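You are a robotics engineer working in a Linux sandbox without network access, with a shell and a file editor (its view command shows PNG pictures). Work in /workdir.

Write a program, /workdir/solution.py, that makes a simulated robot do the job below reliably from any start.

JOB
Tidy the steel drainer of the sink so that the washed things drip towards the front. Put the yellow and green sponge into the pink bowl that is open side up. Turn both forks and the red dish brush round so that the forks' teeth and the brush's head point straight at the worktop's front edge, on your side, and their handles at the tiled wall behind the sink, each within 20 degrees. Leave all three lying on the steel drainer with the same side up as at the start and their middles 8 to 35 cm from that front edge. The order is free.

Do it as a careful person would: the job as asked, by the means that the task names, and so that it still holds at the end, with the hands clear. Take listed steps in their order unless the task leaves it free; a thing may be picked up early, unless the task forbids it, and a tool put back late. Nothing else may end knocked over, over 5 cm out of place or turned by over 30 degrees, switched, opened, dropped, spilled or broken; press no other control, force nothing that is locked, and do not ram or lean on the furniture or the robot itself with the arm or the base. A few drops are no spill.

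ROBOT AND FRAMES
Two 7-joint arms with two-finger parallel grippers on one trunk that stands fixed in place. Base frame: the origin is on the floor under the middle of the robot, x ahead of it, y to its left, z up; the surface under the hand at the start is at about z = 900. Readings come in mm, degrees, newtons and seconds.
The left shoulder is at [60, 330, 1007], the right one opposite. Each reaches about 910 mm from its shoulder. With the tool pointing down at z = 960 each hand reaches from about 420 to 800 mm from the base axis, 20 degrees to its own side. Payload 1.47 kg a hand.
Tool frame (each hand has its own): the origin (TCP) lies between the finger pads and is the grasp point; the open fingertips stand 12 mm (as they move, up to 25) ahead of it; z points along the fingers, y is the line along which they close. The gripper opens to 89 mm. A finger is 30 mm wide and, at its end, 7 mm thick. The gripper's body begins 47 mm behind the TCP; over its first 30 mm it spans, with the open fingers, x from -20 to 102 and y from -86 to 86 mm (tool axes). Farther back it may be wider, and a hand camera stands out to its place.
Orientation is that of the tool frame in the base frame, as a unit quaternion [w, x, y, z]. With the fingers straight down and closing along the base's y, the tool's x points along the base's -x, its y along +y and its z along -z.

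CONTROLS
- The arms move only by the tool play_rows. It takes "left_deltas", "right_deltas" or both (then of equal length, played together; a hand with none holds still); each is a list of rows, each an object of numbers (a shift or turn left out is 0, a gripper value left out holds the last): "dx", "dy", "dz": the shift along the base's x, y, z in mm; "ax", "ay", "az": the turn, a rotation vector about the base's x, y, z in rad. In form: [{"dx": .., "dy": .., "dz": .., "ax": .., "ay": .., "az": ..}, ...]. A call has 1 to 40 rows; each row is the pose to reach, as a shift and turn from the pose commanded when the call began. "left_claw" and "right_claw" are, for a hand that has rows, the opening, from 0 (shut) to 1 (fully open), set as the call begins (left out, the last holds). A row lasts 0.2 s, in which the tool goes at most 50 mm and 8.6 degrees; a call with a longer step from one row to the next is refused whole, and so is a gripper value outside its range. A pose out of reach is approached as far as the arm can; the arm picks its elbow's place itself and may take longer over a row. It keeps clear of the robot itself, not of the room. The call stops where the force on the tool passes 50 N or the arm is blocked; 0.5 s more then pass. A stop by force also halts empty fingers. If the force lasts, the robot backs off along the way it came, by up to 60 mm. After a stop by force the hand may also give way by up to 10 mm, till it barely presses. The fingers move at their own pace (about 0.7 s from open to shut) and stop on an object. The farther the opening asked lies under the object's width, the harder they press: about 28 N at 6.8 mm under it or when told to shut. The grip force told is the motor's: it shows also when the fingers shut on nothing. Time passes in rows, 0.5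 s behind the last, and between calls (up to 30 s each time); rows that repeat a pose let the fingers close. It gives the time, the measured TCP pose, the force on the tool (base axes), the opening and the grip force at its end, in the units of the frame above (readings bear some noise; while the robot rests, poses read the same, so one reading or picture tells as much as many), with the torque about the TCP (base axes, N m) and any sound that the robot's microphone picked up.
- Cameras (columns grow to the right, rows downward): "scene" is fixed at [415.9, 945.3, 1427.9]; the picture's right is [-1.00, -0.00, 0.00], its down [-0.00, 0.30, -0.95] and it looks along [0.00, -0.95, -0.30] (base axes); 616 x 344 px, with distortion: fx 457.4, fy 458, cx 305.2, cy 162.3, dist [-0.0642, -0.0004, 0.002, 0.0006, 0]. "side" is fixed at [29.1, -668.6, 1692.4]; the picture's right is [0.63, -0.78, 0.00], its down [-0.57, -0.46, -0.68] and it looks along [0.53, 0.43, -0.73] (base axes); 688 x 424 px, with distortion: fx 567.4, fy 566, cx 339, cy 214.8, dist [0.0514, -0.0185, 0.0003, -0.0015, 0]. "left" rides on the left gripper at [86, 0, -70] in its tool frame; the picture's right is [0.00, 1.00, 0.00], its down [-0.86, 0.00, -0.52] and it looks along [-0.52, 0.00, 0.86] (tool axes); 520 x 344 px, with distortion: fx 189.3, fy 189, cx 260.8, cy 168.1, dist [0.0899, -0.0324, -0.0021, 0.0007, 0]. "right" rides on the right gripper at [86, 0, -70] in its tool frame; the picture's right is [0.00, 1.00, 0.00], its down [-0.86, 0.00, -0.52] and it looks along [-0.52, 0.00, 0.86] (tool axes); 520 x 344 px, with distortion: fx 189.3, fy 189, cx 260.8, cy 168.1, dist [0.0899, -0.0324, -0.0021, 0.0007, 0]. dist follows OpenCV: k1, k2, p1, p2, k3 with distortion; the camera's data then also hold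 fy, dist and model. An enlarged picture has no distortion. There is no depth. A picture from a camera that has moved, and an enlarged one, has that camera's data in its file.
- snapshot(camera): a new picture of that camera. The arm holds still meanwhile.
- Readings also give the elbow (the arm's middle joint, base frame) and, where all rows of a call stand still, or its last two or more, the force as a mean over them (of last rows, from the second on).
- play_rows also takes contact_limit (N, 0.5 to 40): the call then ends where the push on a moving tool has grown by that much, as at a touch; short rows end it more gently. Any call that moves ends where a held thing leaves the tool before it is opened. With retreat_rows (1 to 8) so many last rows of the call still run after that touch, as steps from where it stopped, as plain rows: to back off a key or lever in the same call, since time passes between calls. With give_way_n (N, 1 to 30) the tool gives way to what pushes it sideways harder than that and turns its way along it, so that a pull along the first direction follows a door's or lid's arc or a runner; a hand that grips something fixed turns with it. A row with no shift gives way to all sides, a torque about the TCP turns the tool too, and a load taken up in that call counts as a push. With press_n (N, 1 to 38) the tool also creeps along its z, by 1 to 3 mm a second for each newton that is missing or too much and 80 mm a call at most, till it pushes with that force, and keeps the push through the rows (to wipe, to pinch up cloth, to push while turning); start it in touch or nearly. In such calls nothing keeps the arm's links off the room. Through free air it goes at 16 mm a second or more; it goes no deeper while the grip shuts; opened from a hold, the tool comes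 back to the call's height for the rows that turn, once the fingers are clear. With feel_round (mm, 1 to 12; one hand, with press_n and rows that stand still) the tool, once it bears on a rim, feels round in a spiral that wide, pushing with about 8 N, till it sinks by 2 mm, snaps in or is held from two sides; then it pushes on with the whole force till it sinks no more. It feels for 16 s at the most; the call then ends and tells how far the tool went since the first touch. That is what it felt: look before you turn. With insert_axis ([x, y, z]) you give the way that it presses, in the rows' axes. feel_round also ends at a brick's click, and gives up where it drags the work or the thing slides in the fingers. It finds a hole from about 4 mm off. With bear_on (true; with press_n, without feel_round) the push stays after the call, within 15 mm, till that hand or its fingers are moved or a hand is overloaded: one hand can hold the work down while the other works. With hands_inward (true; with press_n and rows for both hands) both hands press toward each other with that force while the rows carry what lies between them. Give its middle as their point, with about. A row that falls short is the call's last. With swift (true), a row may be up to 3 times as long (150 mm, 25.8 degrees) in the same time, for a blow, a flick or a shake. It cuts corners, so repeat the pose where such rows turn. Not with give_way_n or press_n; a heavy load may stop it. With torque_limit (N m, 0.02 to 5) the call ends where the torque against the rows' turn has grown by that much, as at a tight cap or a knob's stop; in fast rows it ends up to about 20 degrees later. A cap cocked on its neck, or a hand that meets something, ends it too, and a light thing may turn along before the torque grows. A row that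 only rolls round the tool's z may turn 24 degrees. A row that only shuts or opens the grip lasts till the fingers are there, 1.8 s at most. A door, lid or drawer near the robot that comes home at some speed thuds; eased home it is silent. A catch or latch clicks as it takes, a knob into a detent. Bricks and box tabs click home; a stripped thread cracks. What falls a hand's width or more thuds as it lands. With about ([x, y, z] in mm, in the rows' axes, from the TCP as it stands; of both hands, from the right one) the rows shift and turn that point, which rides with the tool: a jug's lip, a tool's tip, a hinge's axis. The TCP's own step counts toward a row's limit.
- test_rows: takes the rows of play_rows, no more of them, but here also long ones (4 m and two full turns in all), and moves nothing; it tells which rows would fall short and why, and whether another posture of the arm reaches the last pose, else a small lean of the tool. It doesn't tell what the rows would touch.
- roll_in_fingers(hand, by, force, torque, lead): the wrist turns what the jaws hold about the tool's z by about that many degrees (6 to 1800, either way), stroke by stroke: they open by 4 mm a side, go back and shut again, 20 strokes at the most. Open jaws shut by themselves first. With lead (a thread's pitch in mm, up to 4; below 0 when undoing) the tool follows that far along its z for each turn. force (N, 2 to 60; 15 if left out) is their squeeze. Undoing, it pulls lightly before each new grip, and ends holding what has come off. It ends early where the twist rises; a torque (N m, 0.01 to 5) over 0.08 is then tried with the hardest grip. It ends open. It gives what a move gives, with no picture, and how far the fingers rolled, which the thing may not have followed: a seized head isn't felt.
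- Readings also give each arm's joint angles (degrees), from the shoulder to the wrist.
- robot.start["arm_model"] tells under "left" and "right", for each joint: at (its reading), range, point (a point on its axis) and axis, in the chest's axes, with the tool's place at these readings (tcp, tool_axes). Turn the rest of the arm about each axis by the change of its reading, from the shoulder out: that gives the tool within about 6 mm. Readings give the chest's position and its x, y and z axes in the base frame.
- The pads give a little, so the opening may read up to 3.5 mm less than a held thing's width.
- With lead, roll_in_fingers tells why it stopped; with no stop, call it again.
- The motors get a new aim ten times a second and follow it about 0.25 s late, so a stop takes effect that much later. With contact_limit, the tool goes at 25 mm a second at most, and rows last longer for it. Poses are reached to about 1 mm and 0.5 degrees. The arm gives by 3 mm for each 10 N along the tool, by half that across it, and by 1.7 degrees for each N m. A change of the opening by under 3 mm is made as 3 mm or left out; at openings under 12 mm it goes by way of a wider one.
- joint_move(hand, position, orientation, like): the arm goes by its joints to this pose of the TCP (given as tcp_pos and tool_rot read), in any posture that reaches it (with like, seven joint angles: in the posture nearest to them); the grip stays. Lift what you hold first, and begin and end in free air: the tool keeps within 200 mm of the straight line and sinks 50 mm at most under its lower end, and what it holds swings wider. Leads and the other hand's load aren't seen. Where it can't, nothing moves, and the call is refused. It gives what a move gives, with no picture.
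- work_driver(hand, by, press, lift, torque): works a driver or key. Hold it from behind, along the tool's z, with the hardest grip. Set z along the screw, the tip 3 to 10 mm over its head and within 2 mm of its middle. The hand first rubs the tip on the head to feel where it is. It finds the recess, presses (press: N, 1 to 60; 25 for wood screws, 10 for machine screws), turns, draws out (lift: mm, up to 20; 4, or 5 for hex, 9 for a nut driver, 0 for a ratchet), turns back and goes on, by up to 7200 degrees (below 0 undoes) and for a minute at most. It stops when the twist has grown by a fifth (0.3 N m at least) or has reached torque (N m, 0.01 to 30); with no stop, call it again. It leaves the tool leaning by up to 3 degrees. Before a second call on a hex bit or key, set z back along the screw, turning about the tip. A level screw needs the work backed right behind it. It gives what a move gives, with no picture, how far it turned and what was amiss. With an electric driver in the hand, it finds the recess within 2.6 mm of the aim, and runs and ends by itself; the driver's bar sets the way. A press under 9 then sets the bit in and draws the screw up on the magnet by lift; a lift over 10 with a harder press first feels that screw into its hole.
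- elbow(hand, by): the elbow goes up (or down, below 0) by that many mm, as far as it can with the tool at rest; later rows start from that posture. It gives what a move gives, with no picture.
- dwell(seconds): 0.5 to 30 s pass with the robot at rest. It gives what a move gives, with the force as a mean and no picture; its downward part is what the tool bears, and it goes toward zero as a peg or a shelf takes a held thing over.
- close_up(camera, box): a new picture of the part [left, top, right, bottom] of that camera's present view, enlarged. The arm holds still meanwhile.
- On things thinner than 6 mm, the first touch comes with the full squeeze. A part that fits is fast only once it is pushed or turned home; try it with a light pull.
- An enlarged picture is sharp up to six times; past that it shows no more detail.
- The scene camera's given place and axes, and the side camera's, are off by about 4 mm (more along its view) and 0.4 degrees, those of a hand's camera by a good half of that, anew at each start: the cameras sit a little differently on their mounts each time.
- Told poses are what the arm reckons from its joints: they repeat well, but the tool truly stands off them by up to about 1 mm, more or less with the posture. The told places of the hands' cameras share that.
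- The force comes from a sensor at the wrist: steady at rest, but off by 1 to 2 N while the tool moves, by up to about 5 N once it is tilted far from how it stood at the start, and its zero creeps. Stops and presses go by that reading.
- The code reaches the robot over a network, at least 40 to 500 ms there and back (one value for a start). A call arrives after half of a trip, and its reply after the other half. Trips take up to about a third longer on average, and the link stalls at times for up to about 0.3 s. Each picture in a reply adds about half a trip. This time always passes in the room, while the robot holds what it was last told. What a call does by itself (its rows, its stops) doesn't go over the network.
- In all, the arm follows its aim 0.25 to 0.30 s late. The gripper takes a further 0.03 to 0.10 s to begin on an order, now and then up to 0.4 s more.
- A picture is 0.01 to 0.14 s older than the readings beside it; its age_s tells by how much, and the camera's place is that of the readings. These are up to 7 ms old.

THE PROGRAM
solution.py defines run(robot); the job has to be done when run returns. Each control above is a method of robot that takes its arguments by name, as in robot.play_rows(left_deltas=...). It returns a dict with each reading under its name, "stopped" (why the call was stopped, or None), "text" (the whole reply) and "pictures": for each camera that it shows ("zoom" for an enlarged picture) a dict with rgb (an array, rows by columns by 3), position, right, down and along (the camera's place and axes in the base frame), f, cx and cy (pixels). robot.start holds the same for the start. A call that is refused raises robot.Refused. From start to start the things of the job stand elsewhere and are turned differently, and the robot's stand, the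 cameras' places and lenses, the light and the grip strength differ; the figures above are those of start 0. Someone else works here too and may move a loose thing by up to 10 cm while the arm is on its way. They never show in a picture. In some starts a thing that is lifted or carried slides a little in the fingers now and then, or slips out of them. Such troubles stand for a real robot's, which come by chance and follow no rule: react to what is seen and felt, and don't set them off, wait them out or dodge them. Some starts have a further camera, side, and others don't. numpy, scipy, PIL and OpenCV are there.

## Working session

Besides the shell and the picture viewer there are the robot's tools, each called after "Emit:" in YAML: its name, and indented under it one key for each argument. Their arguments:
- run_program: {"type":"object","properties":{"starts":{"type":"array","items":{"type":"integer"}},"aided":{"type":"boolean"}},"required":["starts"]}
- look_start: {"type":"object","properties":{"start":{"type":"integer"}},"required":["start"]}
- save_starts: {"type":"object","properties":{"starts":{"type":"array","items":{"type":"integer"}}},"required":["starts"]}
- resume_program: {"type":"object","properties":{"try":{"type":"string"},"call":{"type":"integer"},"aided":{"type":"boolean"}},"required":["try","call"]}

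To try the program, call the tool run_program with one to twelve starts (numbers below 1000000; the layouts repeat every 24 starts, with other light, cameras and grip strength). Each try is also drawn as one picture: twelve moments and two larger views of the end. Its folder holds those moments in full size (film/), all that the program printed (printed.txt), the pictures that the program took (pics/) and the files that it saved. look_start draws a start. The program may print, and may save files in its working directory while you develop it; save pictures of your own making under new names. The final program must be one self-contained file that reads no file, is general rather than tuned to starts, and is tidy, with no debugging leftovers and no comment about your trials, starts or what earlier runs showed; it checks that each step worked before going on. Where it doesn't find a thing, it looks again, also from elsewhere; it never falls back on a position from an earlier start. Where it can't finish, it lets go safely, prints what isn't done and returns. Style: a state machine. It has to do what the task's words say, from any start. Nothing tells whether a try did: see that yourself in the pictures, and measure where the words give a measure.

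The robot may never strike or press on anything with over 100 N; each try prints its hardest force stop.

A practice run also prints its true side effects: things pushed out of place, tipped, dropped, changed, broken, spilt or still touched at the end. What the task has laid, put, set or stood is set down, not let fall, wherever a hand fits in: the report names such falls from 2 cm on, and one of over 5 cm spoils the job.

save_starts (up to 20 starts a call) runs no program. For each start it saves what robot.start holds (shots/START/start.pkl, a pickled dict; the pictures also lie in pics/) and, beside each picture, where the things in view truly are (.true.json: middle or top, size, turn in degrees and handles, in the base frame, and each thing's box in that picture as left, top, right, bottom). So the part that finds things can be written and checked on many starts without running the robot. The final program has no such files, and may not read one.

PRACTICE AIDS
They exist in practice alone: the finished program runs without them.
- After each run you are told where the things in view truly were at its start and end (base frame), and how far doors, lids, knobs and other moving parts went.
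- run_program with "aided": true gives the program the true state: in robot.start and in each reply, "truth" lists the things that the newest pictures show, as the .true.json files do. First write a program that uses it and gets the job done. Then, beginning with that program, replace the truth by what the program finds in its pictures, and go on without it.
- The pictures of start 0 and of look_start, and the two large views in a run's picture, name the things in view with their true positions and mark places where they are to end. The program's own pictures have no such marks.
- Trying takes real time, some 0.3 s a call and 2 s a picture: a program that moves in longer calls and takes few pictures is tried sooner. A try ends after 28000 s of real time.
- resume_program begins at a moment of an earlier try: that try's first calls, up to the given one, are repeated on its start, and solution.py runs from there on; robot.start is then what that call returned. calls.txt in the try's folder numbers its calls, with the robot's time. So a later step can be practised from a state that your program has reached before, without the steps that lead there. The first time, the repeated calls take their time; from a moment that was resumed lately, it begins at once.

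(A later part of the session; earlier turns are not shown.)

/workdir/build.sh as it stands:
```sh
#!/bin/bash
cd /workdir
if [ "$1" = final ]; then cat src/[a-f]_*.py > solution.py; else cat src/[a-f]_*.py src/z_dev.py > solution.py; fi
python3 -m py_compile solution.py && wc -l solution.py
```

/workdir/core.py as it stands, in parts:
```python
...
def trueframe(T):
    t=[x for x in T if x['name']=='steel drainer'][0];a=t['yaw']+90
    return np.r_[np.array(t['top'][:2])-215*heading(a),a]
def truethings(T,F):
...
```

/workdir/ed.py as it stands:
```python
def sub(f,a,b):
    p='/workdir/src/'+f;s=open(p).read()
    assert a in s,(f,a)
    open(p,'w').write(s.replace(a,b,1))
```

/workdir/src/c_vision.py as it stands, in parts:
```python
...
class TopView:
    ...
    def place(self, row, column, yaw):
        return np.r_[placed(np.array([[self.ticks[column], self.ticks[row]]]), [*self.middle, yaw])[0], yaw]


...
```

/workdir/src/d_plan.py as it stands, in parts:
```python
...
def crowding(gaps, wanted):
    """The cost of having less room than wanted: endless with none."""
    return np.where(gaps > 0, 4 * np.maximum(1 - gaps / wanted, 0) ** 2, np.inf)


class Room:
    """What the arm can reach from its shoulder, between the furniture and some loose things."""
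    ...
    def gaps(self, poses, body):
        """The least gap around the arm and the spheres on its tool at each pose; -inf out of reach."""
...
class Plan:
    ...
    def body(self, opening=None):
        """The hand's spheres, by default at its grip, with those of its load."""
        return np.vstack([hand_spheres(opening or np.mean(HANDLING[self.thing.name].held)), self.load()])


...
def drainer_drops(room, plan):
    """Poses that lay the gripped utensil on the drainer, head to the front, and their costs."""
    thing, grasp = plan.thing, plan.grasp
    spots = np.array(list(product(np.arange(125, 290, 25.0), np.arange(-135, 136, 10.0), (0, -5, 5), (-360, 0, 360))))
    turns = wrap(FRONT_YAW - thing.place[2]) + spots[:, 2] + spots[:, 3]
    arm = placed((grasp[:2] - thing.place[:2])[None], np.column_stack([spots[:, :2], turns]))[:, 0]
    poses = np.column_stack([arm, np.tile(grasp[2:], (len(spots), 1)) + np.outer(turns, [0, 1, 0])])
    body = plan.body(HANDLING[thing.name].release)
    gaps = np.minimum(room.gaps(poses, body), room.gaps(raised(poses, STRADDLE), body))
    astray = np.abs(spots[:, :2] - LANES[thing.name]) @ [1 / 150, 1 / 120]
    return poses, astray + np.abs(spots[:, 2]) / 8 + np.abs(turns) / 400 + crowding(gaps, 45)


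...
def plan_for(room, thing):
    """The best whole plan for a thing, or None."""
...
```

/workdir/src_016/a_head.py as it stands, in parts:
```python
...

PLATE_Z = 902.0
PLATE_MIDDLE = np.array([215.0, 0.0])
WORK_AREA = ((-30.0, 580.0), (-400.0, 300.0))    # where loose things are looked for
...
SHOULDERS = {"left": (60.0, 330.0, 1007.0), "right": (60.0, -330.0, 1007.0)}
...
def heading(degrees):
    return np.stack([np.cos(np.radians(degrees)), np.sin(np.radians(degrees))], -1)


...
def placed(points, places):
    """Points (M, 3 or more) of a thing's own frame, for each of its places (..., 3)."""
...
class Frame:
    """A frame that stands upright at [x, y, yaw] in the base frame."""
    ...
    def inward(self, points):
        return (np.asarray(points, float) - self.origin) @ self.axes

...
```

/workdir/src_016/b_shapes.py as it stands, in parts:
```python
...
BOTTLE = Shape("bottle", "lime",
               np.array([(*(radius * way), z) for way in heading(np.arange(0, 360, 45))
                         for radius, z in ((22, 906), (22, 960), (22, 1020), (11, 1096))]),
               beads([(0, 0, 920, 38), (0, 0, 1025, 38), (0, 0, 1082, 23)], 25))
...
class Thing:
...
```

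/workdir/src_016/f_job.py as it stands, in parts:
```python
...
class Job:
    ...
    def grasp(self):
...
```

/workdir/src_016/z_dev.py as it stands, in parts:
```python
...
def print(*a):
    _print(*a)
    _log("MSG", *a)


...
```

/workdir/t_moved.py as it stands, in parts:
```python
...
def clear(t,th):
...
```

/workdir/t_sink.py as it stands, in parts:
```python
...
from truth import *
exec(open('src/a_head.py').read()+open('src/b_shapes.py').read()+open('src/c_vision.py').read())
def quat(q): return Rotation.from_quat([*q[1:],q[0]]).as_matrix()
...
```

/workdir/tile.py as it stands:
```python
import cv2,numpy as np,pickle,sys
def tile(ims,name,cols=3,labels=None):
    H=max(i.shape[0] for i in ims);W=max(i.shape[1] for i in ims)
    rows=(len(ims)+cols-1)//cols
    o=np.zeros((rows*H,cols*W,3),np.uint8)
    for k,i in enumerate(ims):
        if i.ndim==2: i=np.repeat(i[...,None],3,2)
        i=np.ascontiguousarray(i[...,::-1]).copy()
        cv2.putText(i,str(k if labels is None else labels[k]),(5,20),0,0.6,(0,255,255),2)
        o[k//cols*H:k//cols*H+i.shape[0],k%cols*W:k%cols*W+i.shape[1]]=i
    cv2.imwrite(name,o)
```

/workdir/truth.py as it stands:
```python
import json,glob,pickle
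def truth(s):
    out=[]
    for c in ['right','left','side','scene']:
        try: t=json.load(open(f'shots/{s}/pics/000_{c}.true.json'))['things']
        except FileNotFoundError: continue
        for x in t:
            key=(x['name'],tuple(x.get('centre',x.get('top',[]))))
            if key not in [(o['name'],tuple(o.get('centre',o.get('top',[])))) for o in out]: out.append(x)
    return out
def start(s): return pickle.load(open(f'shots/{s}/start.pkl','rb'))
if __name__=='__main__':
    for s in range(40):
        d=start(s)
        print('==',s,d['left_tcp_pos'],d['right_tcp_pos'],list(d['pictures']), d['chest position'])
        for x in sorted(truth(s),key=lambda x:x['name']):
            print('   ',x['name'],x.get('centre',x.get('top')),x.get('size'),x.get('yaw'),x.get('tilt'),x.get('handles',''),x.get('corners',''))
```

```bash
cd /workdir && for s in 325 327 333 334; do echo == $s; grep -hE "^(SCENE|CHOOSE brush|APPROACH brush|MSG)" runs/019_start$s/log.txt | tail -n +4 | sed -E 's/fork\([^)]*\)[0-9.]+ //g' | cut -c1-200; done; echo; grep -n -A45 "APPROACH brush" runs/019_start325/log.txt | cut -c1-175 | head -80; grep -A14 "APPROACH brush" runs/019_start333/log.txt | tail -16| cut -c1-175; grep SCENE runs/019_start325/log.txt | cut -c1-220
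```

```text
== 325
SCENE [ 341.5 -311.8   -0.2] home brush(104,-118|-1)0.89 bowl(448,-126|0)0.77 bottle(215,-228|0)0.83 cpu 5.2
CHOOSE brush [ 103.8 -118.2   -0.8] 0.89 grasp [  93.8 -118.1  933.3   -0.8    0. ] 54 drop [ 210.   -65.   933.3 -180.     0. ] z 955
APPROACH brush [ 103. -118.    0.] 0.96 grasp [  93.  -118.   933.3    0.     0. ] 54 drop [ 210.   -65.   933.3 -180.     0. ] z 955
MSG GRASP: the fingers met something on their way to the brush
SCENE [ 340.1 -310.8   -0.4] home brush(168,-136|-2)0.88 bowl(449,-126|0)0.83 bottle(216,-229|0)0.82 cpu 5.0
CHOOSE brush [ 167.5 -135.7   -1.9] 0.88 grasp [ 157.6 -135.4  933.3   -1.9    0. ] 54 drop [ 210.   -65.   933.3 -180.     0. ] z 955
APPROACH brush [ 170.1 -135.3   -1.8] 1.00 grasp [ 160.1 -135.   933.3   -1.8    0. ] 54 drop [ 210.   -65.   933.3 -180.     0. ] z 955
SCENE [ 340.5 -311.5   -0.3] home brush(213,-64|180)0.91 bowl(448,-126|0)0.86 bottle(216,-227|0)0.83 cpu 5.3
MSG The drainer is tidy.
== 327
SCENE [ 339.1 -265.7   -0.1] home brush(108,-113|-0)0.91 bowl(508,-36|0)0.84 bottle(222,-220|0)0.83 cpu 2.1
CHOOSE brush [ 108.4 -112.7   -0.1] 0.91 grasp [  98.4 -112.7  933.3   -0.1    0. ] 54 drop [210.  -45.  933.3 180.    0. ] z 967
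APPROACH brush [ 106.9 -112.6   -0.1] 0.99 grasp [  96.9 -112.6  933.3   -0.1    0. ] 54 drop [210.  -45.  933.3 180.    0. ] z 967
MSG GRASP: the brush has been moved
SCENE [ 339.3 -265.8   -0.1] home brush(103,-58|3)0.95 bowl(509,-36|0)0.84 bottle(222,-221|0)0.83 cpu 2.0
CHOOSE brush [103.1 -57.8   3.4] 0.95 grasp [ 93.2 -58.4 933.3   3.4   0. ] 54 drop [210.  -45.  933.3 180.    0. ] z 967
APPROACH brush [103.  -58.1   3.9] 0.97 grasp [ 93.  -58.7 933.3   3.9   0. ] 54 drop [210.  -45.  933.3 180.    0. ] z 967
SCENE [ 339.2 -265.8   -0.1] home brush(203,-43|179)0.96 bowl(508,-36|0)0.84 bottle(222,-220|0)0.83 cpu 2.0
MSG The drainer is tidy.
== 333
SCENE [533.6  84.3  45.1] home brush(138,-112|-0)0.95 bowl(440,-11|0)0.95 bottle(252,-220|0)0.85 cpu 2.3
CHOOSE brush [ 137.9 -112.    -0.4] 0.95 grasp [ 112.9 -111.9  933.3   -0.4    0. ] 54 drop [ 200.   -65.   933.3 -180.     0. ] z 955
APPROACH brush [ 136.8 -112.5    0.1] 0.97 grasp [ 111.8 -112.6  933.3    0.1    0. ] 54 drop [ 200.   -65.   933.3 -180.     0. ] z 955
MSG GRASP: the brush has been moved
SCENE [532.9  84.3  45. ] home brush(117,-162|-4)0.91 bowl(440,-9|0)0.95 bottle(255,-227|0)0.79 cpu 2.6
CHOOSE brush [ 117.  -161.7   -4.4] 0.91 grasp [ 107.1 -161.   937.3   -4.4   24. ] 54 drop [ 135.   -35.   937.3 -180.    24. ] z 959
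APPROACH brush [ 117.6 -163.4   -4.4] 1.00 grasp [ 107.6 -162.6  937.3   -4.4   24. ] 54 drop [ 135.   -35.   937.3 -180.    24. ] z 959
SCENE [532.9  84.1  45. ] home brush(124,-34|-180)0.93 bowl(440,-9|0)0.96 bottle(252,-219|0)0.83 cpu 2.2
MSG The drainer is tidy.
== 334
SCENE [ 289.4 -266.5   -0.2] home brush(168,-112|0)0.92 bowl(474,-168|0)0.76 bottle(282,-217|0)0.82 cpu 2.2
CHOOSE brush [ 167.9 -111.5    0.1] 0.92 grasp [ 157.9 -111.5  933.3    0.1    0. ] 54 drop [ 210.   -85.   933.3 -180.     0. ] z 955
APPROACH brush [ 166.3 -112.7    0.1] 0.97 grasp [ 156.3 -112.8  933.3    0.1    0. ] 54 drop [ 210.   -85.   933.3 -180.     0. ] z 955
MSG GRASP: the brush has been moved
SCENE [ 289.6 -266.8   -0.1] home brush(129,-166|-1)0.90 bowl(474,-169|0)0.76 bottle(282,-218|0)0.78 cpu 1.8
CHOOSE brush [ 128.7 -166.3   -1.2] 0.90 grasp [ 118.7 -166.1  933.3   -1.2    0. ] 54 drop [ 210.   -85.   933.3 -180.     0. ] z 955
APPROACH brush [ 130.1 -167.8   -1.1] 0.97 grasp [ 120.1 -167.6  933.3   -1.1    0. ] 54 drop [ 210.   -85.   933.3 -180.     0. ] z 955
SCENE [ 289.8 -266.6   -0.1] home brush(206,-84|-180)0.97 bowl(473,-169|0)0.74 bottle(282,-216|0)0.83 cpu 2.1
MSG The drainer is tidy.

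95:APPROACH brush [ 103. -118.    0.] 0.96 grasp [  93.  -118.   933.3    0.     0. ] 54 drop [ 210.   -65.   933.3 -180.     0. ] z 955
96-   118 t217 r [  93.4 -117.7  973.3   -0.2    0.1] o53.9 g0.0 F[0.4, -0.1, 0.1]  q [ 10 -17 -23 132  -7  64  -8] ez 1301  
97-   119 t220 r [  93.8 -118.4  941.6   -0.2    0.1] o53.9 g0.1 F[0.1, -0.2, 0.1]  q [ 10 -15 -23 136  -7  58  -9] ez 1302 STOP stopped in row 10 (right hand): touch 
98-MSG GRASP: the fingers met something on their way to the brush
99-   120 t221 r [  92.5 -117.8  975.     0.5    0.1] o53.9 g0.0 F[0.2, 0.0, -0.1]  q [  9 -18 -22 132  -7  64  -9] ez 1301  
100-   121 t222 r [  93.1 -117.7 1030.2    0.4    0. ] o53.9 g0.0 F[0.0, 0.7, 0.0]  q [  9 -19 -21 124  -7  74  -9] ez 1300  
101-   122 t225 r [ 119.8   29.9 1140.5   -0.1   14.1] o53.9 g0.1 F[-0.2, 0.1, -0.1]  q [ 15 -25  -5 116  -5  74  11] ez 1295  
102-   123 t226 r [ 119.5   30.  1139.7   -0.2   13.9] o88.9 g0.1 F[0.1, 0.2, -0.2]  q [ 15 -25  -5 116  -5  74  11] ez 1295  
103-   125 t229 r [ 150.2 -139.7 1140.5    0.1   20.2] o88.9 g0.0 F[0.0, 0.3, -0.5]  q [  9 -22 -22 116  -4  66 -12] ez 1296  
104-   126 t230 r [ 150.2 -139.7 1140.4    0.1   20.2] o88.9 g0.0 F[-0.1, 0.1, -0.3] ELBOW q [  9 -22 -22 116  -4  66 -12] ez 1296  
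105-   128 t233 r [ 200.1   -1.2 1140.3   -0.1   44.8] o88.9 g0.1 F[-0.4, 0.4, -1.0]  q [ 10 -29  -6 136 -11  29  10] ez 1288  
106-   130 t236 r [ 215.4  191.4 1139.3  -19.6   14.9] o88.9 g0.0 F[0.1, 0.4, -0.4]  q [ 11   5  18  87 -13  79  50] ez 1295  
107-   132 t240 r [ 280.3   39.2 1140.6   -0.2   15.1] o88.9 g0.1 F[-0.1, 0.1, -0.2]  q [-2  6  9 86 -3 73  8] ez 1293  
108-   134 t243 r [ 214.5  -59.2 1139.8   -0.1   10.1] o88.9 g0.1 F[-0.1, 0.3, -0.2]  q [-8 -4  3 96  1 78 -5] ez 1303  
109-   136 t246 r [  69.7  110.3 1140.1    0.2    7.8] o88.9 g0.1 F[0.0, 0.1, -0.1]  q [  1 -26  15 114   5  83  15] ez 1292  
110-   137 t247 r [  70.1  110.3 1140.2    0.2    7.9] o88.9 g0.0 F[-0.1, 0.2, -0.1] ELBOW q [  1 -26  15 114   5  83  15] ez 1293  
111-SCENE [ 340.1 -310.8   -0.4] home fork(211,107|-180)0.70 fork(211,36|-180)0.78 brush(168,-136|-2)0.88 bowl(449,-126|0)0.83 bottle(216,-229|0)0.82 cpu 5.0
112-CHOOSE brush [ 167.5 -135.7   -1.9] 0.88 grasp [ 157.6 -135.4  933.3   -1.9    0. ] 54 drop [ 210.   -65.   933.3 -180.     0. ] z 955
113-   139 t252 r [  70.1  110.3 1140.2    0.2    7.9] o53.9 g0.0 F[0.1, 0.4, -0.2]  q [  1 -26  15 114   5  83  15] ez 1293  
114-   140 t255 r [ 157.7 -135.9 1033.1   -1.9    0.1] o53.9 g0.0 F[0.4, 0.2, -0.2]  q [-10  -5  -5 112   0  73 -12] ez 1304  
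115:APPROACH brush [ 170.1 -135.3   -1.8] 1.00 grasp [ 160.1 -135.   933.3   -1.8    0. ] 54 drop [ 210.   -65.   933.3 -180.     0. ] z 955
116-   142 t257 r [ 159.5 -134.9  972.9   -1.9    0.1] o53.9 g0.0 F[0.2, -0.2, 0.2]  q [-10  -3  -5 120   0  64 -12] ez 1302  
117-   143 t260 r [ 160.8 -134.6  933.1   -1.9    0.1] o53.9 g0.0 F[0.2, 0.0, 0.2]  q [-10  -1  -5 124   0  57 -12] ez 1301  
118-   145 t263 r [ 159.8 -135.   933.    -1.9   -0.3] o21.1 g27.7 F[0.3, 0.2, 0.1]  q [-10   0  -5 123   0  58 -12] ez 1300  
119-   146 t264 r [ 160.6 -134.8  956.2   -1.4    0. ] o21.1 g28.5 F[-0.1, 0.2, -0.8]  q [-10  -2  -5 121   0  61 -13] ez 1302  
120-   147 t266 r [199.9 -19.9 955.4 -28.7   0.3] o21.1 g27.6 F[0.2, -0.1, -0.9]  q [ -2   2   2 116   0  61  29] ez 1298  
121-   148 t269 r [199.6 -20.6 954.6 -94.1  -0.2] o21.1 g28.1 F[0.3, 0.0, -0.6]  q [ -1   2   1 116   0  61  94] ez 1297  
122-   149 t272 r [ 200.2  -19.7  955.7 -152.8   -0.1] o21.1 g28.0 F[0.1, 0.0, -0.8]  q [  0   3   0 116   0  62 153] ez 1297  
123-   150 t274 r [ 209.8  -65.   955.1 -180.2    0.2] o21.1 g27.7 F[0.1, 0.0, -0.6]  q [ -2   5  -4 113   0  62 175] ez 1294  
124-   151 t276 r [ 210.7  -64.7  933.4 -180.1    0.1] o20.9 g27.9 F[-0.1, 0.2, 0.0]  q [ -2   6  -4 115   1  59 175] ez 1292 STOP stopped in row 7 (right hand): touch 
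125-   152 t278 r [ 209.7  -65.   933.2 -180.1    0.1] o47.5 g0.0 F[0.2, 0.2, 0.1]  q [ -2   6  -4 115   0  59 175] ez 1293  
126-   153 t279 r [ 210.8  -64.5  973.5 -180.2   -0. ] o47.5 g0.0 F[0.1, 0.0, -0.2]  q [ -2   4  -4 111   0  65 175] ez 1295  
127-   154 t280 r [ 210.9  -64.6 1029.3 -180.2    0.1] o47.5 g0.1 F[0.1, 0.2, -0.4]  q [ -2   3  -4 103   0  74 175] ez 1297  
128-   155 t284 r [ 163.9  -15.3 1087.3  -86.     7.2] o47.5 g0.0 F[-0.1, 0.1, 0.1]  q [  4  -7   1 105  -7  82  92] ez 1304  
129-   156 t286 r [ 119.7   29.8 1140.    -0.3   14.2] o47.5 g0.1 F[0.0, 0.2, -0.5]  q [ 16 -25  -6 117  -5  74  12] ez 1295  
130-   157 t288 r [ 119.4   29.8 1140.    -0.2   14.2] o88.4 g0.1 F[0.0, 0.2, -0.4]  q [ 16 -25  -6 117  -5  74  12] ez 1295  
131-   159 t290 r [ 149.8 -140.4 1140.6    0.2   19.6] o88.4 g0.1 F[-0.1, 0.6, -0.4]  q [ 10 -23 -23 115  -5  67 -11] ez 1296  
132-   160 t291 r [ 149.7 -139.9 1140.4    0.    19.6] o88.4 g0.1 F[-0.2, 0.5, -0.3] ELBOW q [ 10 -23 -23 115  -5  67 -11] ez 1296  
133-   162 t294 r [ 200.4    0.1 1140.4   -0.1   45. ] o88.4 g0.0 F[-0.6, 0.4, -0.8]  q [ 10 -30  -7 136 -12  28  12] ez 1288  
134-   164 t296 r [ 215.   189.9 1139.3  -19.8   15.1] o88.4 g0.1 F[0.0, 0.5, -0.6]  q [ 12   4  17  87 -13  79  50] ez 1295  
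135-   166 t300 r [ 280.6   40.7 1141.1    0.3   14.9] o88.4 g0.1 F[-0.2, 0.5, 0.3]  q [-1  6  8 86 -3 73  7] ez 1293  
136-   168 t302 r [ 214.1  -59.9 1138.4    0.1   10.4] o88.4 g0.0 F[0.0, 0.5, -0.8]  q [-7 -4  2 96  1 77 -5] ez 1303  
137-   170 t305 r [  70.4  109.7 1140.5   -0.4    7.8] o88.4 g0.1 F[-0.1, 0.3, 0.2]  q [  2 -26  15 114   4  83  16] ez 1293  
138-   171 t306 r [  70.9  109.3 1140.5   -0.4    7.8] o88.4 g0.0 F[-0.1, 0.2, -0.2] ELBOW q [  2 -26  15 114   4  83  16] ez 1293  
139-SCENE [ 340.5 -311.5   -0.3] home fork(211,107|180)0.71 fork(211,36|-180)0.77 brush(213,-64|180)0.91 bowl(448,-126|0)0.86 bottle(216,-227|0)0.83 cpu 5.3
140-MSG The drainer is tidy.
--
APPROACH brush [ 117.6 -163.4   -4.4] 1.00 grasp [ 107.6 -162.6  937.3   -4.4   24. ] 54 drop [ 135.   -35.   937.3 -180.    24. ] z 959
   116 t187 l [ 107.8 -162.8  976.8   -4.3   23.9] o53.8 g0.2 F[-0.1, 0.2, 0.6]  q [ 39  52 -22  45  -5  76  68] ez 1147  
   117 t190 l [ 108.  -162.4  937.6   -4.4   24.3] o53.8 g0.2 F[-0.3, 0.0, 0.9]  q [ 41  51 -22  54  -6  68  70] ez 1154  
   119 t192 l [ 108.2 -162.1  937.6   -4.8   24.3] o21.1 g23.9 F[0.0, -0.3, 0.8]  q [ 41  51 -22  55  -6  67  70] ez 1156  
   120 t193 l [ 107.2 -162.6  959.9   -4.5   23.7] o21.1 g23.7 F[-0.1, 0.0, 0.1]  q [ 40  52 -22  49  -5  72  69] ez 1151  
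   121 t194 l [ 107.7 -147.8  958.4   -4.4   24.2] o21.1 g23.4 F[-0.3, 0.1, -0.1]  q [ 42  46 -23  59  -6  68  70] ez 1175  
   122 t196 l [134.2 -34.4 959.5  -3.8  23.8] o21.1 g24.6 F[-0.2, 0.0, -0.1]  q [ 48  24 -30  96 -12  53  69] ez 1257  
   123 t199 l [135.4 -35.5 960.2 -92.4  23.9] o21.1 g23.9 F[-0.1, 0.0, -0.3]  q [ 16  16  -4 105  22  41 -48] ez 1274  
   124 t203 l [ 135.3  -34.2  958.8 -179.8   24.1] o21.1 g24.0 F[0.1, -0.1, -0.4]  q [   4   46   10   53   13   95 -124] ez 1173  
   125 t205 l [ 134.9  -34.9  938.6 -179.7   24.3] o21.1 g23.9 F[0.0, 0.0, 0.8]  q [   4   47   10   54   13   93 -124] ez 1170 STOP stopped in row 7 (left hand): touch 
   126 t207 l [ 134.9  -34.9  938.6 -179.7   24.3] o48.0 g0.2 F[-0.1, 0.1, 0.5]  q [   4   47   10   55   13   93 -124] ez 1170  
   127 t208 l [ 135.1  -34.9  978.1 -179.8   23.9] o48.0 g0.0 F[-0.1, 0.1, 0.2]  q [   4   47   10   47   12   99 -122] ez 1167  
   128 t209 l [ 125.7  -17.1 1029.4 -179.8   23.9] o47.7 g0.1 F[0.4, 0.5, -0.3]  q [   3   43   11   46   13  104 -121] ez 1187  
   129 t212 l [ 123.1    7.4 1088.   -85.9   19. ] o47.7 g0.0 F[0.0, 0.0, 0.5]  q [ 10   5   2  96  10  62 -32] ez 1294  
   130 t215 l [ 119.1   29.5 1140.    -0.3   13.8] o47.7 g0.0 F[-0.1, 0.3, 1.1]  q [ 19  12   1  76 -13  86  65] ez 1283  
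SCENE [ 341.6 -312.2   -0.1]  sponge(42,45|103)0.95 fork(135,133|0)0.71 fork(124,-37|0)0.81 brush(102,-118|-1)0.88 bowl(449,-127|0)0.62 bottle(216,-228|0)0.81 cpu 1.9
SCENE [ 341.3 -312.    -0.2] home fork(135,132|-0)0.73 fork(125,-37|1)0.84 brush(104,-118|-1)0.88 bowl(447,-126|0)0.65 bottle(216,-228|0)0.81 cpu 2.1
SCENE [ 341.1 -311.6   -0.2] home fork(210,108|180)0.71 fork(124,-37|0)0.84 brush(102,-119|-1)0.86 bowl(447,-127|0)0.84 bottle(215,-228|0)0.82 cpu 9.0
SCENE [ 341.5 -311.8   -0.2] home fork(210,108|-180)0.70 fork(210,36|-180)0.77 brush(104,-118|-1)0.89 bowl(448,-126|0)0.77 bottle(215,-228|0)0.83 cpu 5.2
SCENE [ 340.1 -310.8   -0.4] home fork(211,107|-180)0.70 fork(211,36|-180)0.78 brush(168,-136|-2)0.88 bowl(449,-126|0)0.83 bottle(216,-229|0)0.82 cpu 5.0
SCENE [ 340.5 -311.5   -0.3] home fork(211,107|180)0.71 fork(211,36|-180)0.77 brush(213,-64|180)0.91 bowl(448,-126|0)0.86 bottle(216,-227|0)0.83 cpu 5.3
```

View /workdir/runs/019_start333/film.png

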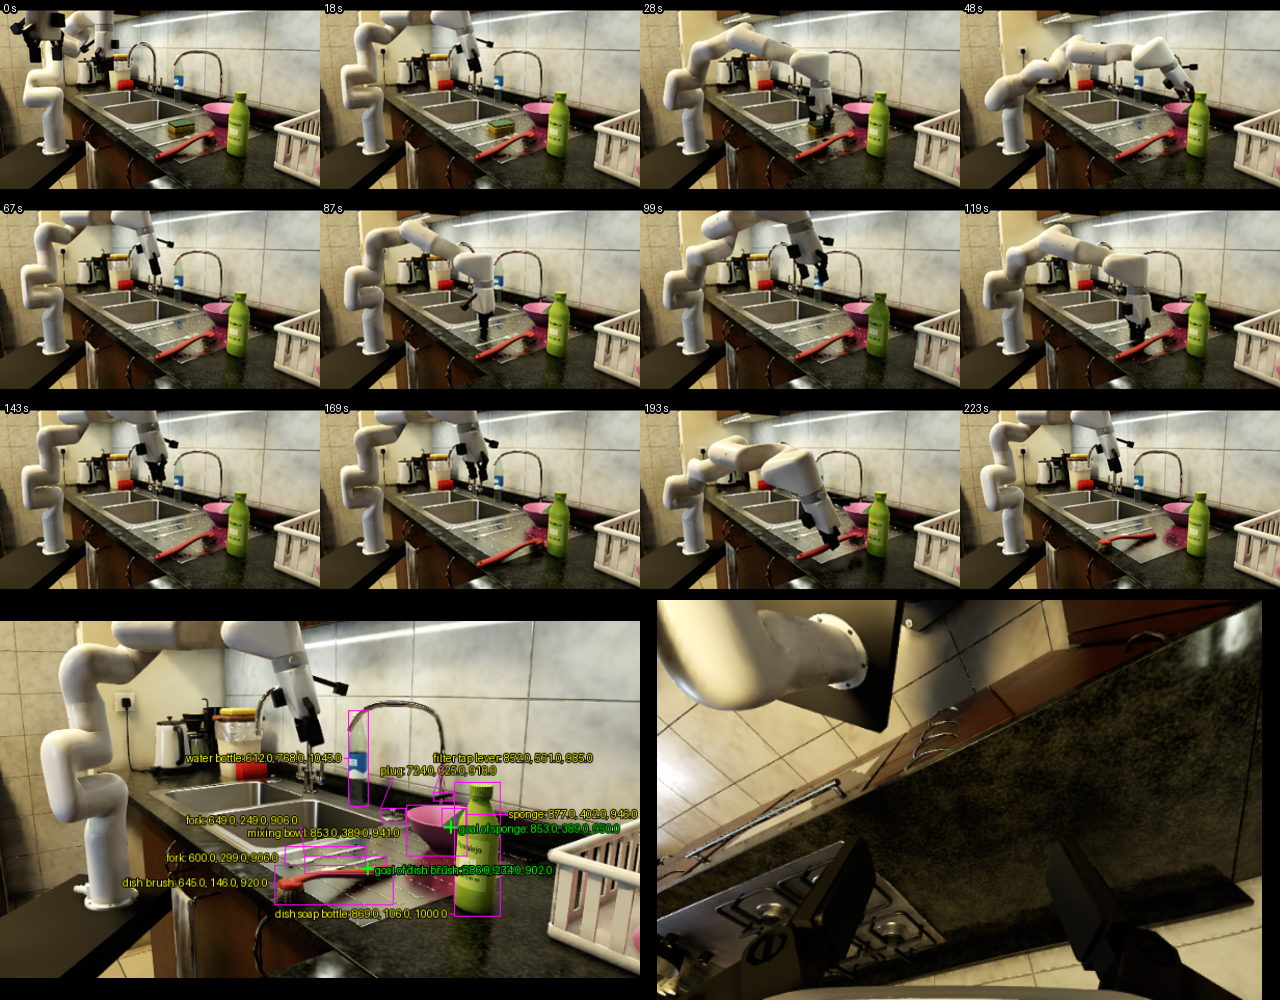

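```bash
cd /workdir && cat > t_over.py <<'E'
from core import *
import time,sys
exec(open('t_moved.py').read().split('bad=0')[0].split("which=sys.argv[1]")[1])
rng=np.random.default_rng(2)
def landed(p):
    t=p.thing;turn=p.drop[3]-p.grasp[3]
    return Thing(t.shape,np.r_[placed((t.place[:2]-p.grasp[:2])[None],[*p.drop[:2],turn])[0],t.place[2]+turn],1)
for s in range(24):
    T=truth(s);F=Frame(trueframe(T));th=truethings(T,F)
    if s==21: th.append(Thing(BOTTLE,np.array([252.,-220,0]),1))
    sh=F.inward(SHOULDERS['left' if s==21 else 'right'])
    th=[t for t in th if t.name!='sponge'];out=[]
    for t in sorted([t for t in th if t.name=='fork'],key=lambda t:-t.place[1]):
        th=[x for x in th if x is not t];p=plan_for(Room(sh,th),t);th.append(landed(p));out.append('F(%.0f,%.0f)'%tuple(th[-1].place[:2]))
    t=[t for t in th if t.name=='brush'][0];rest=[x for x in th if x is not t]
    for k in range(5):
        m=t
        if k:
            for _ in range(100):
                m=Thing(t.shape,t.place+np.r_[rng.uniform(50,100)*heading(rng.uniform(0,360)),0],1)
                if clear(m,rest): break
        R=Room(sh,rest);p=plan_for(R,m)
        if p is None: out.append('none');continue
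        out.append('B(%.0f,%.0f g%.0f h%.0f)'%(*landed(p).place[:2],R.gaps(p.drop,p.body(48))[0],p.way[-1][2]-p.grasp[2]))
    print(s,[x.place[:2].round() for x in th if x.name=='bowl'][0],*out,flush=True)
E
python3 t_over.py
```

```text
0 [430. -65.] F(200,105) F(200,35) B(175,-75 g46 h22) B(175,-75 g46 h22) B(175,-75 g46 h22) B(175,-75 g46 h22) B(175,-75 g46 h22)
1 [ 484. -139.] F(200,105) F(200,35) B(200,-65 g51 h22) B(200,-65 g50 h22) B(200,-65 g50 h22) B(200,-65 g50 h22) B(175,-65 g54 h22)
2 [ 424. -142.] F(200,105) F(200,35) B(175,-85 g68 h22) B(175,-85 g68 h22) B(150,-85 g47 h22) B(175,-85 g68 h22) B(175,-85 g68 h22)
3 [435.  95.] F(200,105) F(200,35) B(200,-85 g79 h22) B(200,-85 g79 h22) B(200,-85 g79 h22) B(200,-85 g79 h22) B(200,-85 g79 h22)
4 [524. -47.] F(200,105) F(200,35) B(200,-65 g51 h22) B(200,-65 g51 h22) B(200,-65 g51 h22) B(200,-65 g51 h22) B(200,-65 g51 h22)
5 [ 513. -196.] F(200,105) F(200,35) B(200,-85 g79 h22) B(200,-85 g79 h22) B(200,-85 g79 h22) B(200,-75 g70 h22) B(200,-85 g79 h22)
6 [424. -22.] F(200,105) F(200,35) B(175,-75 g58 h22) B(175,-75 g58 h22) B(150,-65 g47 h34) B(175,-75 g58 h22) B(175,-75 g58 h22)
7 [ 479. -141.] F(200,105) F(200,35) B(200,-85 g79 h22) B(200,-85 g79 h22) B(200,-85 g79 h22) B(200,-85 g79 h22) B(200,-85 g79 h22)
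8 [446.  34.] F(200,105) F(200,35) B(200,-85 g79 h22) B(200,-75 g57 h22) B(200,-85 g79 h22) B(200,-85 g79 h22) B(200,-85 g79 h22)
9 [ 430. -141.] F(200,105) F(200,35) B(200,-65 g62 h22) B(200,-65 g62 h22) B(200,-65 g62 h22) B(200,-65 g62 h22) B(200,-65 g62 h22)
10 [519. -54.] F(200,105) F(200,35) B(200,-85 g79 h22) B(200,-85 g79 h22) B(200,-85 g69 h22) B(200,-85 g79 h22) B(200,-85 g79 h22)
11 [510. -47.] F(200,105) F(200,35) B(200,-85 g79 h22) B(200,-85 g79 h22) B(200,-85 g79 h22) B(200,-85 g79 h22) B(200,-85 g79 h22)
12 [ 426. -184.] F(200,105) F(200,35) B(200,-75 g49 h22) B(200,-65 g47 h22) B(200,-65 g47 h34) B(200,-65 g50 h22) B(200,-75 g49 h22)
13 [ 444. -117.] F(200,105) F(200,35) B(200,-65 g50 h22) B(200,-65 g50 h22) B(200,-65 g50 h22) B(200,-65 g50 h22) B(200,-65 g50 h22)
14 [424. -67.] F(200,105) F(200,35) B(150,-75 g65 h22) B(150,-75 g65 h22) B(150,-75 g65 h22) B(150,-75 g65 h22) B(150,-75 g68 h22)
15 [510. -35.] F(200,105) F(200,35) B(175,-85 g38 h22) B(175,-85 g38 h22) B(175,-85 g38 h22) B(175,-85 g38 h22) B(250,-85 g44 h22)
16 [503. -38.] F(200,105) F(200,35) B(175,-75 g54 h22) B(150,-75 g52 h22) B(175,-75 g54 h22) B(175,-75 g54 h22) B(175,-75 g54 h22)
17 [ 504. -168.] F(200,105) F(200,35) B(200,-85 g79 h22) B(200,-85 g79 h22) B(200,-75 g70 h22) B(200,-75 g56 h22) B(200,-85 g79 h22)
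18 [414. -58.] F(200,105) F(200,35) B(150,-65 g57 h22) B(150,-65 g50 h34) B(150,-75 g55 h22) B(150,-65 g57 h22) B(150,-65 g57 h22)
19 [519. -42.] F(200,105) F(200,35) B(200,-75 g70 h22) B(200,-65 g62 h22) B(200,-75 g70 h22) B(200,-75 g70 h22) B(200,-75 g70 h22)
20 [500. -73.] F(200,105) F(200,35) B(200,-65 g53 h22) B(200,-65 g53 h22) B(175,-65 g42 h22) B(200,-65 g53 h22) B(200,-65 g53 h22)
21 [443.  -8.] F(200,105) F(200,35) B(175,-55 g54 h22) B(150,-45 g39 h22) B(125,15 g4 h22) B(175,-65 g61 h22) B(125,-45 g39 h22)
22 [ 476. -169.] F(200,105) F(200,35) B(200,-85 g57 h22) B(200,-85 g40 h22) B(200,-75 g70 h22) B(200,-85 g57 h22) B(200,-85 g57 h22)
23 [ 502. -165.] F(200,105) F(200,35) B(200,-85 g56 h22) B(200,-85 g56 h22) B(200,-85 g56 h22) B(200,-85 g56 h22) B(200,-85 g56 h22)
```

```bash
cd /workdir && python3 - <<'E'
from ed import sub
sub('d_plan.py','''    spots = np.array(list(product(np.arange(125, 290, 25.0), np.arange(-135, 136, 10.0), (0, -5, 5), (-360, 0, 360))))''',
'''    spots = np.array(list(product(np.arange(130, 281, 15.0), np.arange(-135, 136, 10.0), (0, -5, 5), (-360, 0, 360))))''')
sub('d_plan.py','''    return poses, astray + np.abs(spots[:, 2]) / 8 + np.abs(turns) / 400 + crowding(gaps, 45)''',
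'''    overhang = np.maximum(PLATE_FRONT + thing.shape.outline[:, 0].max() - spots[:, 0], 0)
    return poses, astray + overhang / 12 + np.abs(spots[:, 2]) / 8 + np.abs(turns) / 400 + crowding(gaps, 45)''')
sub('a_head.py','''PLATE_Z = 902.0
''','''PLATE_Z, PLATE_FRONT = 902.0, 64.0
''')
E
python3 t_over.py
```

```text
0 [430. -65.] F(205,105) F(205,35) B(190,-75 g42 h22) B(190,-75 g42 h22) B(190,-75 g42 h22) B(190,-75 g42 h22) B(190,-75 g42 h22)
1 [ 484. -139.] F(205,105) F(205,35) B(205,-65 g52 h22) B(205,-65 g50 h22) B(205,-65 g50 h22) B(205,-65 g50 h22) B(190,-65 g41 h22)
2 [ 424. -142.] F(205,105) F(205,35) B(190,-85 g58 h22) B(190,-85 g58 h22) B(205,-35 g34 h22) B(190,-85 g58 h22) B(190,-85 g58 h22)
3 [435.  95.] F(205,105) F(205,35) B(205,-85 g79 h22) B(205,-85 g79 h22) B(205,-85 g79 h22) B(205,-85 g79 h22) B(205,-85 g79 h22)
4 [524. -47.] F(205,105) F(205,35) B(205,-65 g50 h22) B(205,-65 g50 h22) B(205,-65 g50 h22) B(205,-65 g50 h22) B(205,-65 g50 h22)
5 [ 513. -196.] F(205,105) F(205,35) B(205,-85 g79 h22) B(205,-85 g79 h22) B(205,-85 g79 h22) B(205,-65 g62 h22) B(205,-85 g79 h22)
6 [424. -22.] F(205,105) F(205,35) B(190,-85 g42 h22) B(190,-85 g42 h22) B(190,-85 g42 h22) B(190,-85 g42 h22) B(190,-85 g42 h22)
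7 [ 479. -141.] F(205,105) F(205,35) B(205,-85 g79 h22) B(205,-85 g79 h22) B(205,-85 g79 h22) B(205,-85 g79 h22) B(205,-85 g79 h22)
8 [446.  34.] F(205,105) F(205,35) B(205,-85 g79 h22) B(205,-75 g53 h22) B(205,-85 g79 h22) B(205,-85 g79 h22) B(205,-85 g79 h22)
9 [ 430. -141.] F(205,105) F(205,35) B(190,-65 g62 h22) B(190,-65 g62 h22) B(190,-65 g62 h22) B(190,-65 g62 h22) B(190,-65 g62 h22)
10 [519. -54.] F(205,105) F(205,35) B(205,-85 g79 h22) B(205,-85 g79 h22) B(205,-85 g66 h22) B(205,-85 g79 h22) B(205,-85 g79 h22)
11 [510. -47.] F(205,105) F(205,35) B(205,-85 g79 h22) B(205,-85 g79 h22) B(205,-85 g79 h22) B(205,-85 g79 h22) B(205,-85 g79 h22)
12 [ 426. -184.] F(205,105) F(205,35) B(205,-65 g57 h22) B(205,-65 g43 h22) B(205,-65 g43 h34) B(205,-65 g50 h22) B(205,-65 g57 h22)
13 [ 444. -117.] F(205,105) F(205,35) B(190,-65 g51 h22) B(190,-65 g51 h22) B(190,-65 g51 h22) B(190,-65 g51 h22) B(190,-65 g51 h22)
14 [424. -67.] F(205,105) F(205,35) B(190,-115 g33 h22) B(190,-115 g33 h22) B(190,-115 g33 h22) B(190,-115 g33 h22) B(190,-105 g29 h22)
15 [510. -35.] F(205,105) F(205,35) B(205,-65 g50 h34) B(205,-65 g50 h34) B(205,-65 g50 h22) B(205,-65 g50 h34) B(250,-85 g44 h22)
16 [503. -38.] F(205,105) F(205,35) B(190,-75 g48 h22) B(250,-85 g43 h22) B(190,-75 g48 h22) B(190,-75 g48 h22) B(190,-75 g48 h22)
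17 [ 504. -168.] F(205,105) F(205,35) B(205,-85 g79 h22) B(205,-85 g79 h22) B(205,-75 g70 h22) B(205,-75 g52 h22) B(205,-85 g79 h22)
18 [414. -58.] F(205,105) F(205,35) B(190,-115 g31 h22) B(175,-65 g27 h34) B(175,-85 g35 h22) B(190,-115 g31 h22) B(190,-115 g31 h22)
19 [519. -42.] F(205,105) F(205,35) B(205,-65 g62 h22) B(205,-75 g70 h22) B(205,-65 g62 h22) B(205,-65 g62 h22) B(205,-65 g62 h22)
20 [500. -73.] F(205,105) F(205,35) B(205,-65 g52 h22) B(205,-65 g52 h22) B(190,-75 g28 h22) B(205,-65 g52 h22) B(205,-65 g52 h22)
21 [443.  -8.] F(205,105) F(205,35) B(190,-45 g44 h22) B(175,-25 g25 h22) B(190,75 g1 h22) B(190,-65 g62 h22) B(160,-25 g25 h22)
22 [ 476. -169.] F(205,105) F(205,35) B(205,-85 g54 h22) B(190,-85 g45 h22) B(205,-75 g70 h22) B(205,-85 g54 h22) B(205,-85 g54 h22)
23 [ 502. -165.] F(205,105) F(205,35) B(205,-85 g53 h22) B(205,-85 g53 h22) B(205,-85 g53 h22) B(205,-85 g53 h22) B(205,-85 g53 h22)
```

```bash
cd /workdir && python3 - <<'E'
from ed import sub
sub('d_plan.py','''    overhang = np.maximum(PLATE_FRONT + thing.shape.outline[:, 0].max() - spots[:, 0], 0)''','''    overhang = np.clip(PLATE_FRONT + thing.shape.outline[:, 0].max() - spots[:, 0], 0, 24)''')
E
python3 t_over.py | grep -E "^(2|14|18|21) "; for w in brush fork sponge bowl; do python3 t_moved.py $w 5 > view/moved_$w.txt & done; wait; tail -n 30 view/moved_*.txt | cut -c1-220
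```

```text
2 [ 424. -142.] F(205,105) F(205,35) B(190,-85 g58 h22) B(190,-85 g58 h22) B(205,-35 g34 h22) B(190,-85 g58 h22) B(190,-85 g58 h22)
14 [424. -67.] F(205,105) F(205,35) B(190,-115 g33 h22) B(190,-115 g33 h22) B(190,-115 g33 h22) B(190,-115 g33 h22) B(190,-105 g29 h22)
18 [414. -58.] F(205,105) F(205,35) B(190,-115 g31 h22) B(175,-65 g27 h34) B(175,-85 g35 h22) B(190,-115 g31 h22) B(190,-115 g31 h22)
21 [443.  -8.] F(205,105) F(205,35) B(190,-45 g44 h22) B(175,-25 g25 h22) B(190,75 g1 h22) B(190,-65 g62 h22) B(130,-45 g39 h22)
==> view/moved_bowl.txt <==
3 NO PLAN [510.1  65.8   0. ] grasps  [('bottle', array([ 305., -261.]))] sh [-225.  -60. 1007.] 2.2
15 NO PLAN [513.1  44.3   0. ] grasps  [('bottle', array([ 223., -220.]))] sh [-275.  -60. 1007.] 0.6
21 NO PLAN [511.9  34.5   0. ] grasps  [('bottle', array([ 252., -220.]))] sh [-159.8  510.5 1007. ] 0.5
21 NO PLAN [512.  -34.6   0. ] grasps  [('bottle', array([ 252., -220.]))] sh [-159.8  510.5 1007. ] 0.3
21 NO PLAN [493.6   6.7   0. ] grasps  [('bottle', array([ 252., -220.]))] sh [-159.8  510.5 1007. ] 0.4
23 NO PLAN [ 506.4 -218.     0. ] grasps  [('bottle', array([ 282., -220.]))] sh [-275.  -60. 1007.] 0.2
bowl 6 144

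==> view/moved_brush.txt <==
brush 0 144

==> view/moved_fork.txt <==
0 NO PLAN [100.8 170.3   0. ] grasps 0 [('bowl', array([430., -65.])), ('bottle', array([ 219., -220.]))] sh [-225.  -60. 1007.] 0.3
1 NO PLAN [204.8 166.3   0. ] grasps 0 [('bowl', array([ 484., -139.])), ('bottle', array([ 206., -220.]))] sh [-175.  -10. 1007.] 0.3
1 NO PLAN [213.4 171.9   0. ] grasps 0 [('bowl', array([ 484., -139.])), ('bottle', array([ 206., -220.]))] sh [-175.  -10. 1007.] 0.3
6 NO PLAN [235.7 160.5   0. ] grasps 0 [('bowl', array([424., -22.])), ('bottle', array([ 247., -220.]))] sh [-225.  -60. 1007.] 0.2
7 NO PLAN [ 130.7 -152.9    0. ] grasps 0 [('bowl', array([ 479., -141.])), ('bottle', array([ 305., -243.]))] sh [-225.  -60. 1007.] 0.3
10 NO PLAN [274.  193.7   0. ] grasps 0 [('bowl', array([519., -54.])), ('bottle', array([ 305., -241.]))] sh [-225.  -60. 1007.] 0.3
11 NO PLAN [254.8 187.7   0. ] grasps 0 [('bowl', array([510., -47.])), ('bottle', array([ 305., -259.]))] sh [-275.  -60. 1007.] 0.2
13 NO PLAN [196.7 181.    0. ] grasps 0 [('bowl', array([ 444., -117.])), ('bottle', array([ 216., -220.]))] sh [-275.  -10. 1007.] 0.3
14 NO PLAN [180.9 187.2   0. ] grasps 0 [('bowl', array([424., -67.])), ('bottle', array([ 269., -220.]))] sh [-175.  -10. 1007.] 0.3
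14 NO PLAN [117.9 162.4   0. ] grasps 0 [('bowl', array([424., -67.])), ('bottle', array([ 269., -220.]))] sh [-175.  -10. 1007.] 0.3
16 NO PLAN [107.2 181.7   0. ] grasps 0 [('bowl', array([503., -38.])), ('bottle', array([ 240., -220.]))] sh [-225.  -60. 1007.] 0.3
16 NO PLAN [125.3 174.6   0. ] grasps 0 [('bowl', array([503., -38.])), ('bottle', array([ 240., -220.]))] sh [-225.  -60. 1007.] 0.3
17 NO PLAN [ 270.1 -146.1    0. ] grasps 0 [('bowl', array([ 504., -168.])), ('bottle', array([ 305., -286.]))] sh [-225.  -60. 1007.] 0.3
18 NO PLAN [114.1 189.3   0. ] grasps 0 [('bowl', array([414., -58.])), ('bottle', array([ 266., -220.]))] sh [-275.  -10. 1007.] 0.3
21 NO PLAN [243.6 166.6   0. ] grasps 0 [('bowl', array([442.7,  -8.5])), ('bottle', array([ 252., -220.]))] sh [-159.8  510.5 1007. ] 0.3
22 NO PLAN [271.3 176.8   0. ] grasps 0 [('bowl', array([ 476., -169.])), ('bottle', array([ 283., -220.]))] sh [-225.  -60. 1007.] 0.3
22 NO PLAN [260.5 162.4   0. ] grasps 0 [('bowl', array([ 476., -169.])), ('bottle', array([ 283., -220.]))] sh [-225.  -60. 1007.] 0.3
23 NO PLAN [190.4 185.4   0. ] grasps 0 [('bowl', array([ 502., -165.])), ('bottle', array([ 282., -220.]))] sh [-275.  -60. 1007.] 0.3
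23 NO PLAN [171.9 178.3   0. ] grasps 0 [('bowl', array([ 502., -165.])), ('bottle', array([ 282., -220.]))] sh [-275.  -60. 1007.] 0.2
fork 19 144

==> view/moved_sponge.txt <==
23 hard [388.5 -12.6 133.2] [380.2  -3.8 933.4 -46.8  12. ] 88.8 [ 501.7 -165.   960.     0.    28. ] 1040 8.4 5.8
23 NO PLAN [414.8 126.  133.2] grasps 12 [('bowl', array([ 502., -165.])), ('bottle', array([ 282., -220.]))] sh [-275.  -60. 1007.] 2.9
sponge 1 144
```

```bash
cd /workdir && ./build.sh final && (python3 -m pyflakes solution.py || python3 -m flake8 --max-line-length 120 solution.py) 2>&1 | head; awk 'length>120{print FILENAME": "FNR": "length}' solution.py; python3 - <<'E'
import ast,re
src=open('solution.py').read();t=ast.parse(src)
names=set()
for n in ast.walk(t):
    if isinstance(n,(ast.FunctionDef,ast.ClassDef)): names.add(n.name)
    elif isinstance(n,ast.Name) and isinstance(n.ctx,ast.Store): names.add(n.id)
    elif isinstance(n,ast.alias): names.add(n.asname or n.name)
print('used once:',[x for x in sorted(names) if len(re.findall(r'\b'+x+r'\b',src))<2])
print(re.findall(r'.*\b(?:open\(|truth|pickle|debug|trial|start \d).*',src))
E
grep -n "#" solution.py | cut -c1-140
```

```text
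1124 solution.py
python3.13: No module named pyflakes
python3.13: No module named flake8
used once: []
[]
20:# ------------------------------------------------------------------ the furniture and the job
24:WORK_AREA = ((-30.0, 580.0), (-400.0, 300.0))    # where loose things are looked for
25:FORK_AREA = ((0.0, 540.0), (-290.0, 230.0))      # keeps off the bright slats of the rack
27:GOAL_AREA = ((110.0, 330.0), (-145.0, 150.0))    # inside what the job allows, with a margin
30:# Straight edges of the steelwork: (axis across the edge, place, from, to, brighter side).
38:    [[620, -2000, 0], [900, 2000, 2500]],        # wall
39:    [[600, -2000, 0], [900, 2000, 968]],         # upstand
40:    [[285, -2000, 1465], [900, 2000, 2500]],     # wall cupboards
41:    [[250, -900, 0], [620, -325, 1050]],         # dish rack
42:    [[65, 173, 0], [577, 1100, 906]],            # sink rim
50:# ------------------------------------------------------------------ the robot
57:TRAVEL_Z = 1140.0                                # fingertips pass over every loose thing
66:# ------------------------------------------------------------------ geometry
150:# ------------------------------------------------------------------ the shapes of the things
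240:# ------------------------------------------------------------------ seeing
242:# colour: (hue window, saturation window, least brightness)
333:    # Glare and things in the way spoil single views, so the best view of each edge counts extra.
481:    cells = 1 + 2 * int(0.7 * np.hypot(*shape.outline[:, :2].T).min() / spacing)    # the middle may be covered
543:# ------------------------------------------------------------------ planning
548:    offsets: tuple       # along the thing, from its middle
549:    openings: tuple      # on the way down
551:    tip_z: float         # where the fingertips end up
552:    squeeze: float       # the opening asked for the grip
553:    held: tuple          # what the opening reads with the thing in it
554:    early_touch: float   # how far above its drop it may bear
555:    release: float       # the opening that lets it go
563:LANES = {"fork": (200.0, 105.0), "brush": (205.0, -70.0)}     # where they are best laid
565:HEIGHTS = (0, 12, 25, 45, 70, 85, 110, 150, 190)              # tried in turn above the least one
566:LIFT, STRADDLE, HOVER = 22.0, 40.0, 100.0                     # heights above a grasp
760:# ------------------------------------------------------------------ moving
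762:BRISK, GENTLE, FEELING = (35.0, 8.0), (18.0, 6.0), (4.0, 2.0)     # mm and degrees a row
763:ROWS_A_CALL = 20                                                  # keeps a call's turn under half a round
853:# ------------------------------------------------------------------ the job
860:CLEAR_Z = 1030.0                                 # fingertips pass over all but the bottle
863:TRIES_IN_A_ROW = 3                               # then the other things have their turn
```

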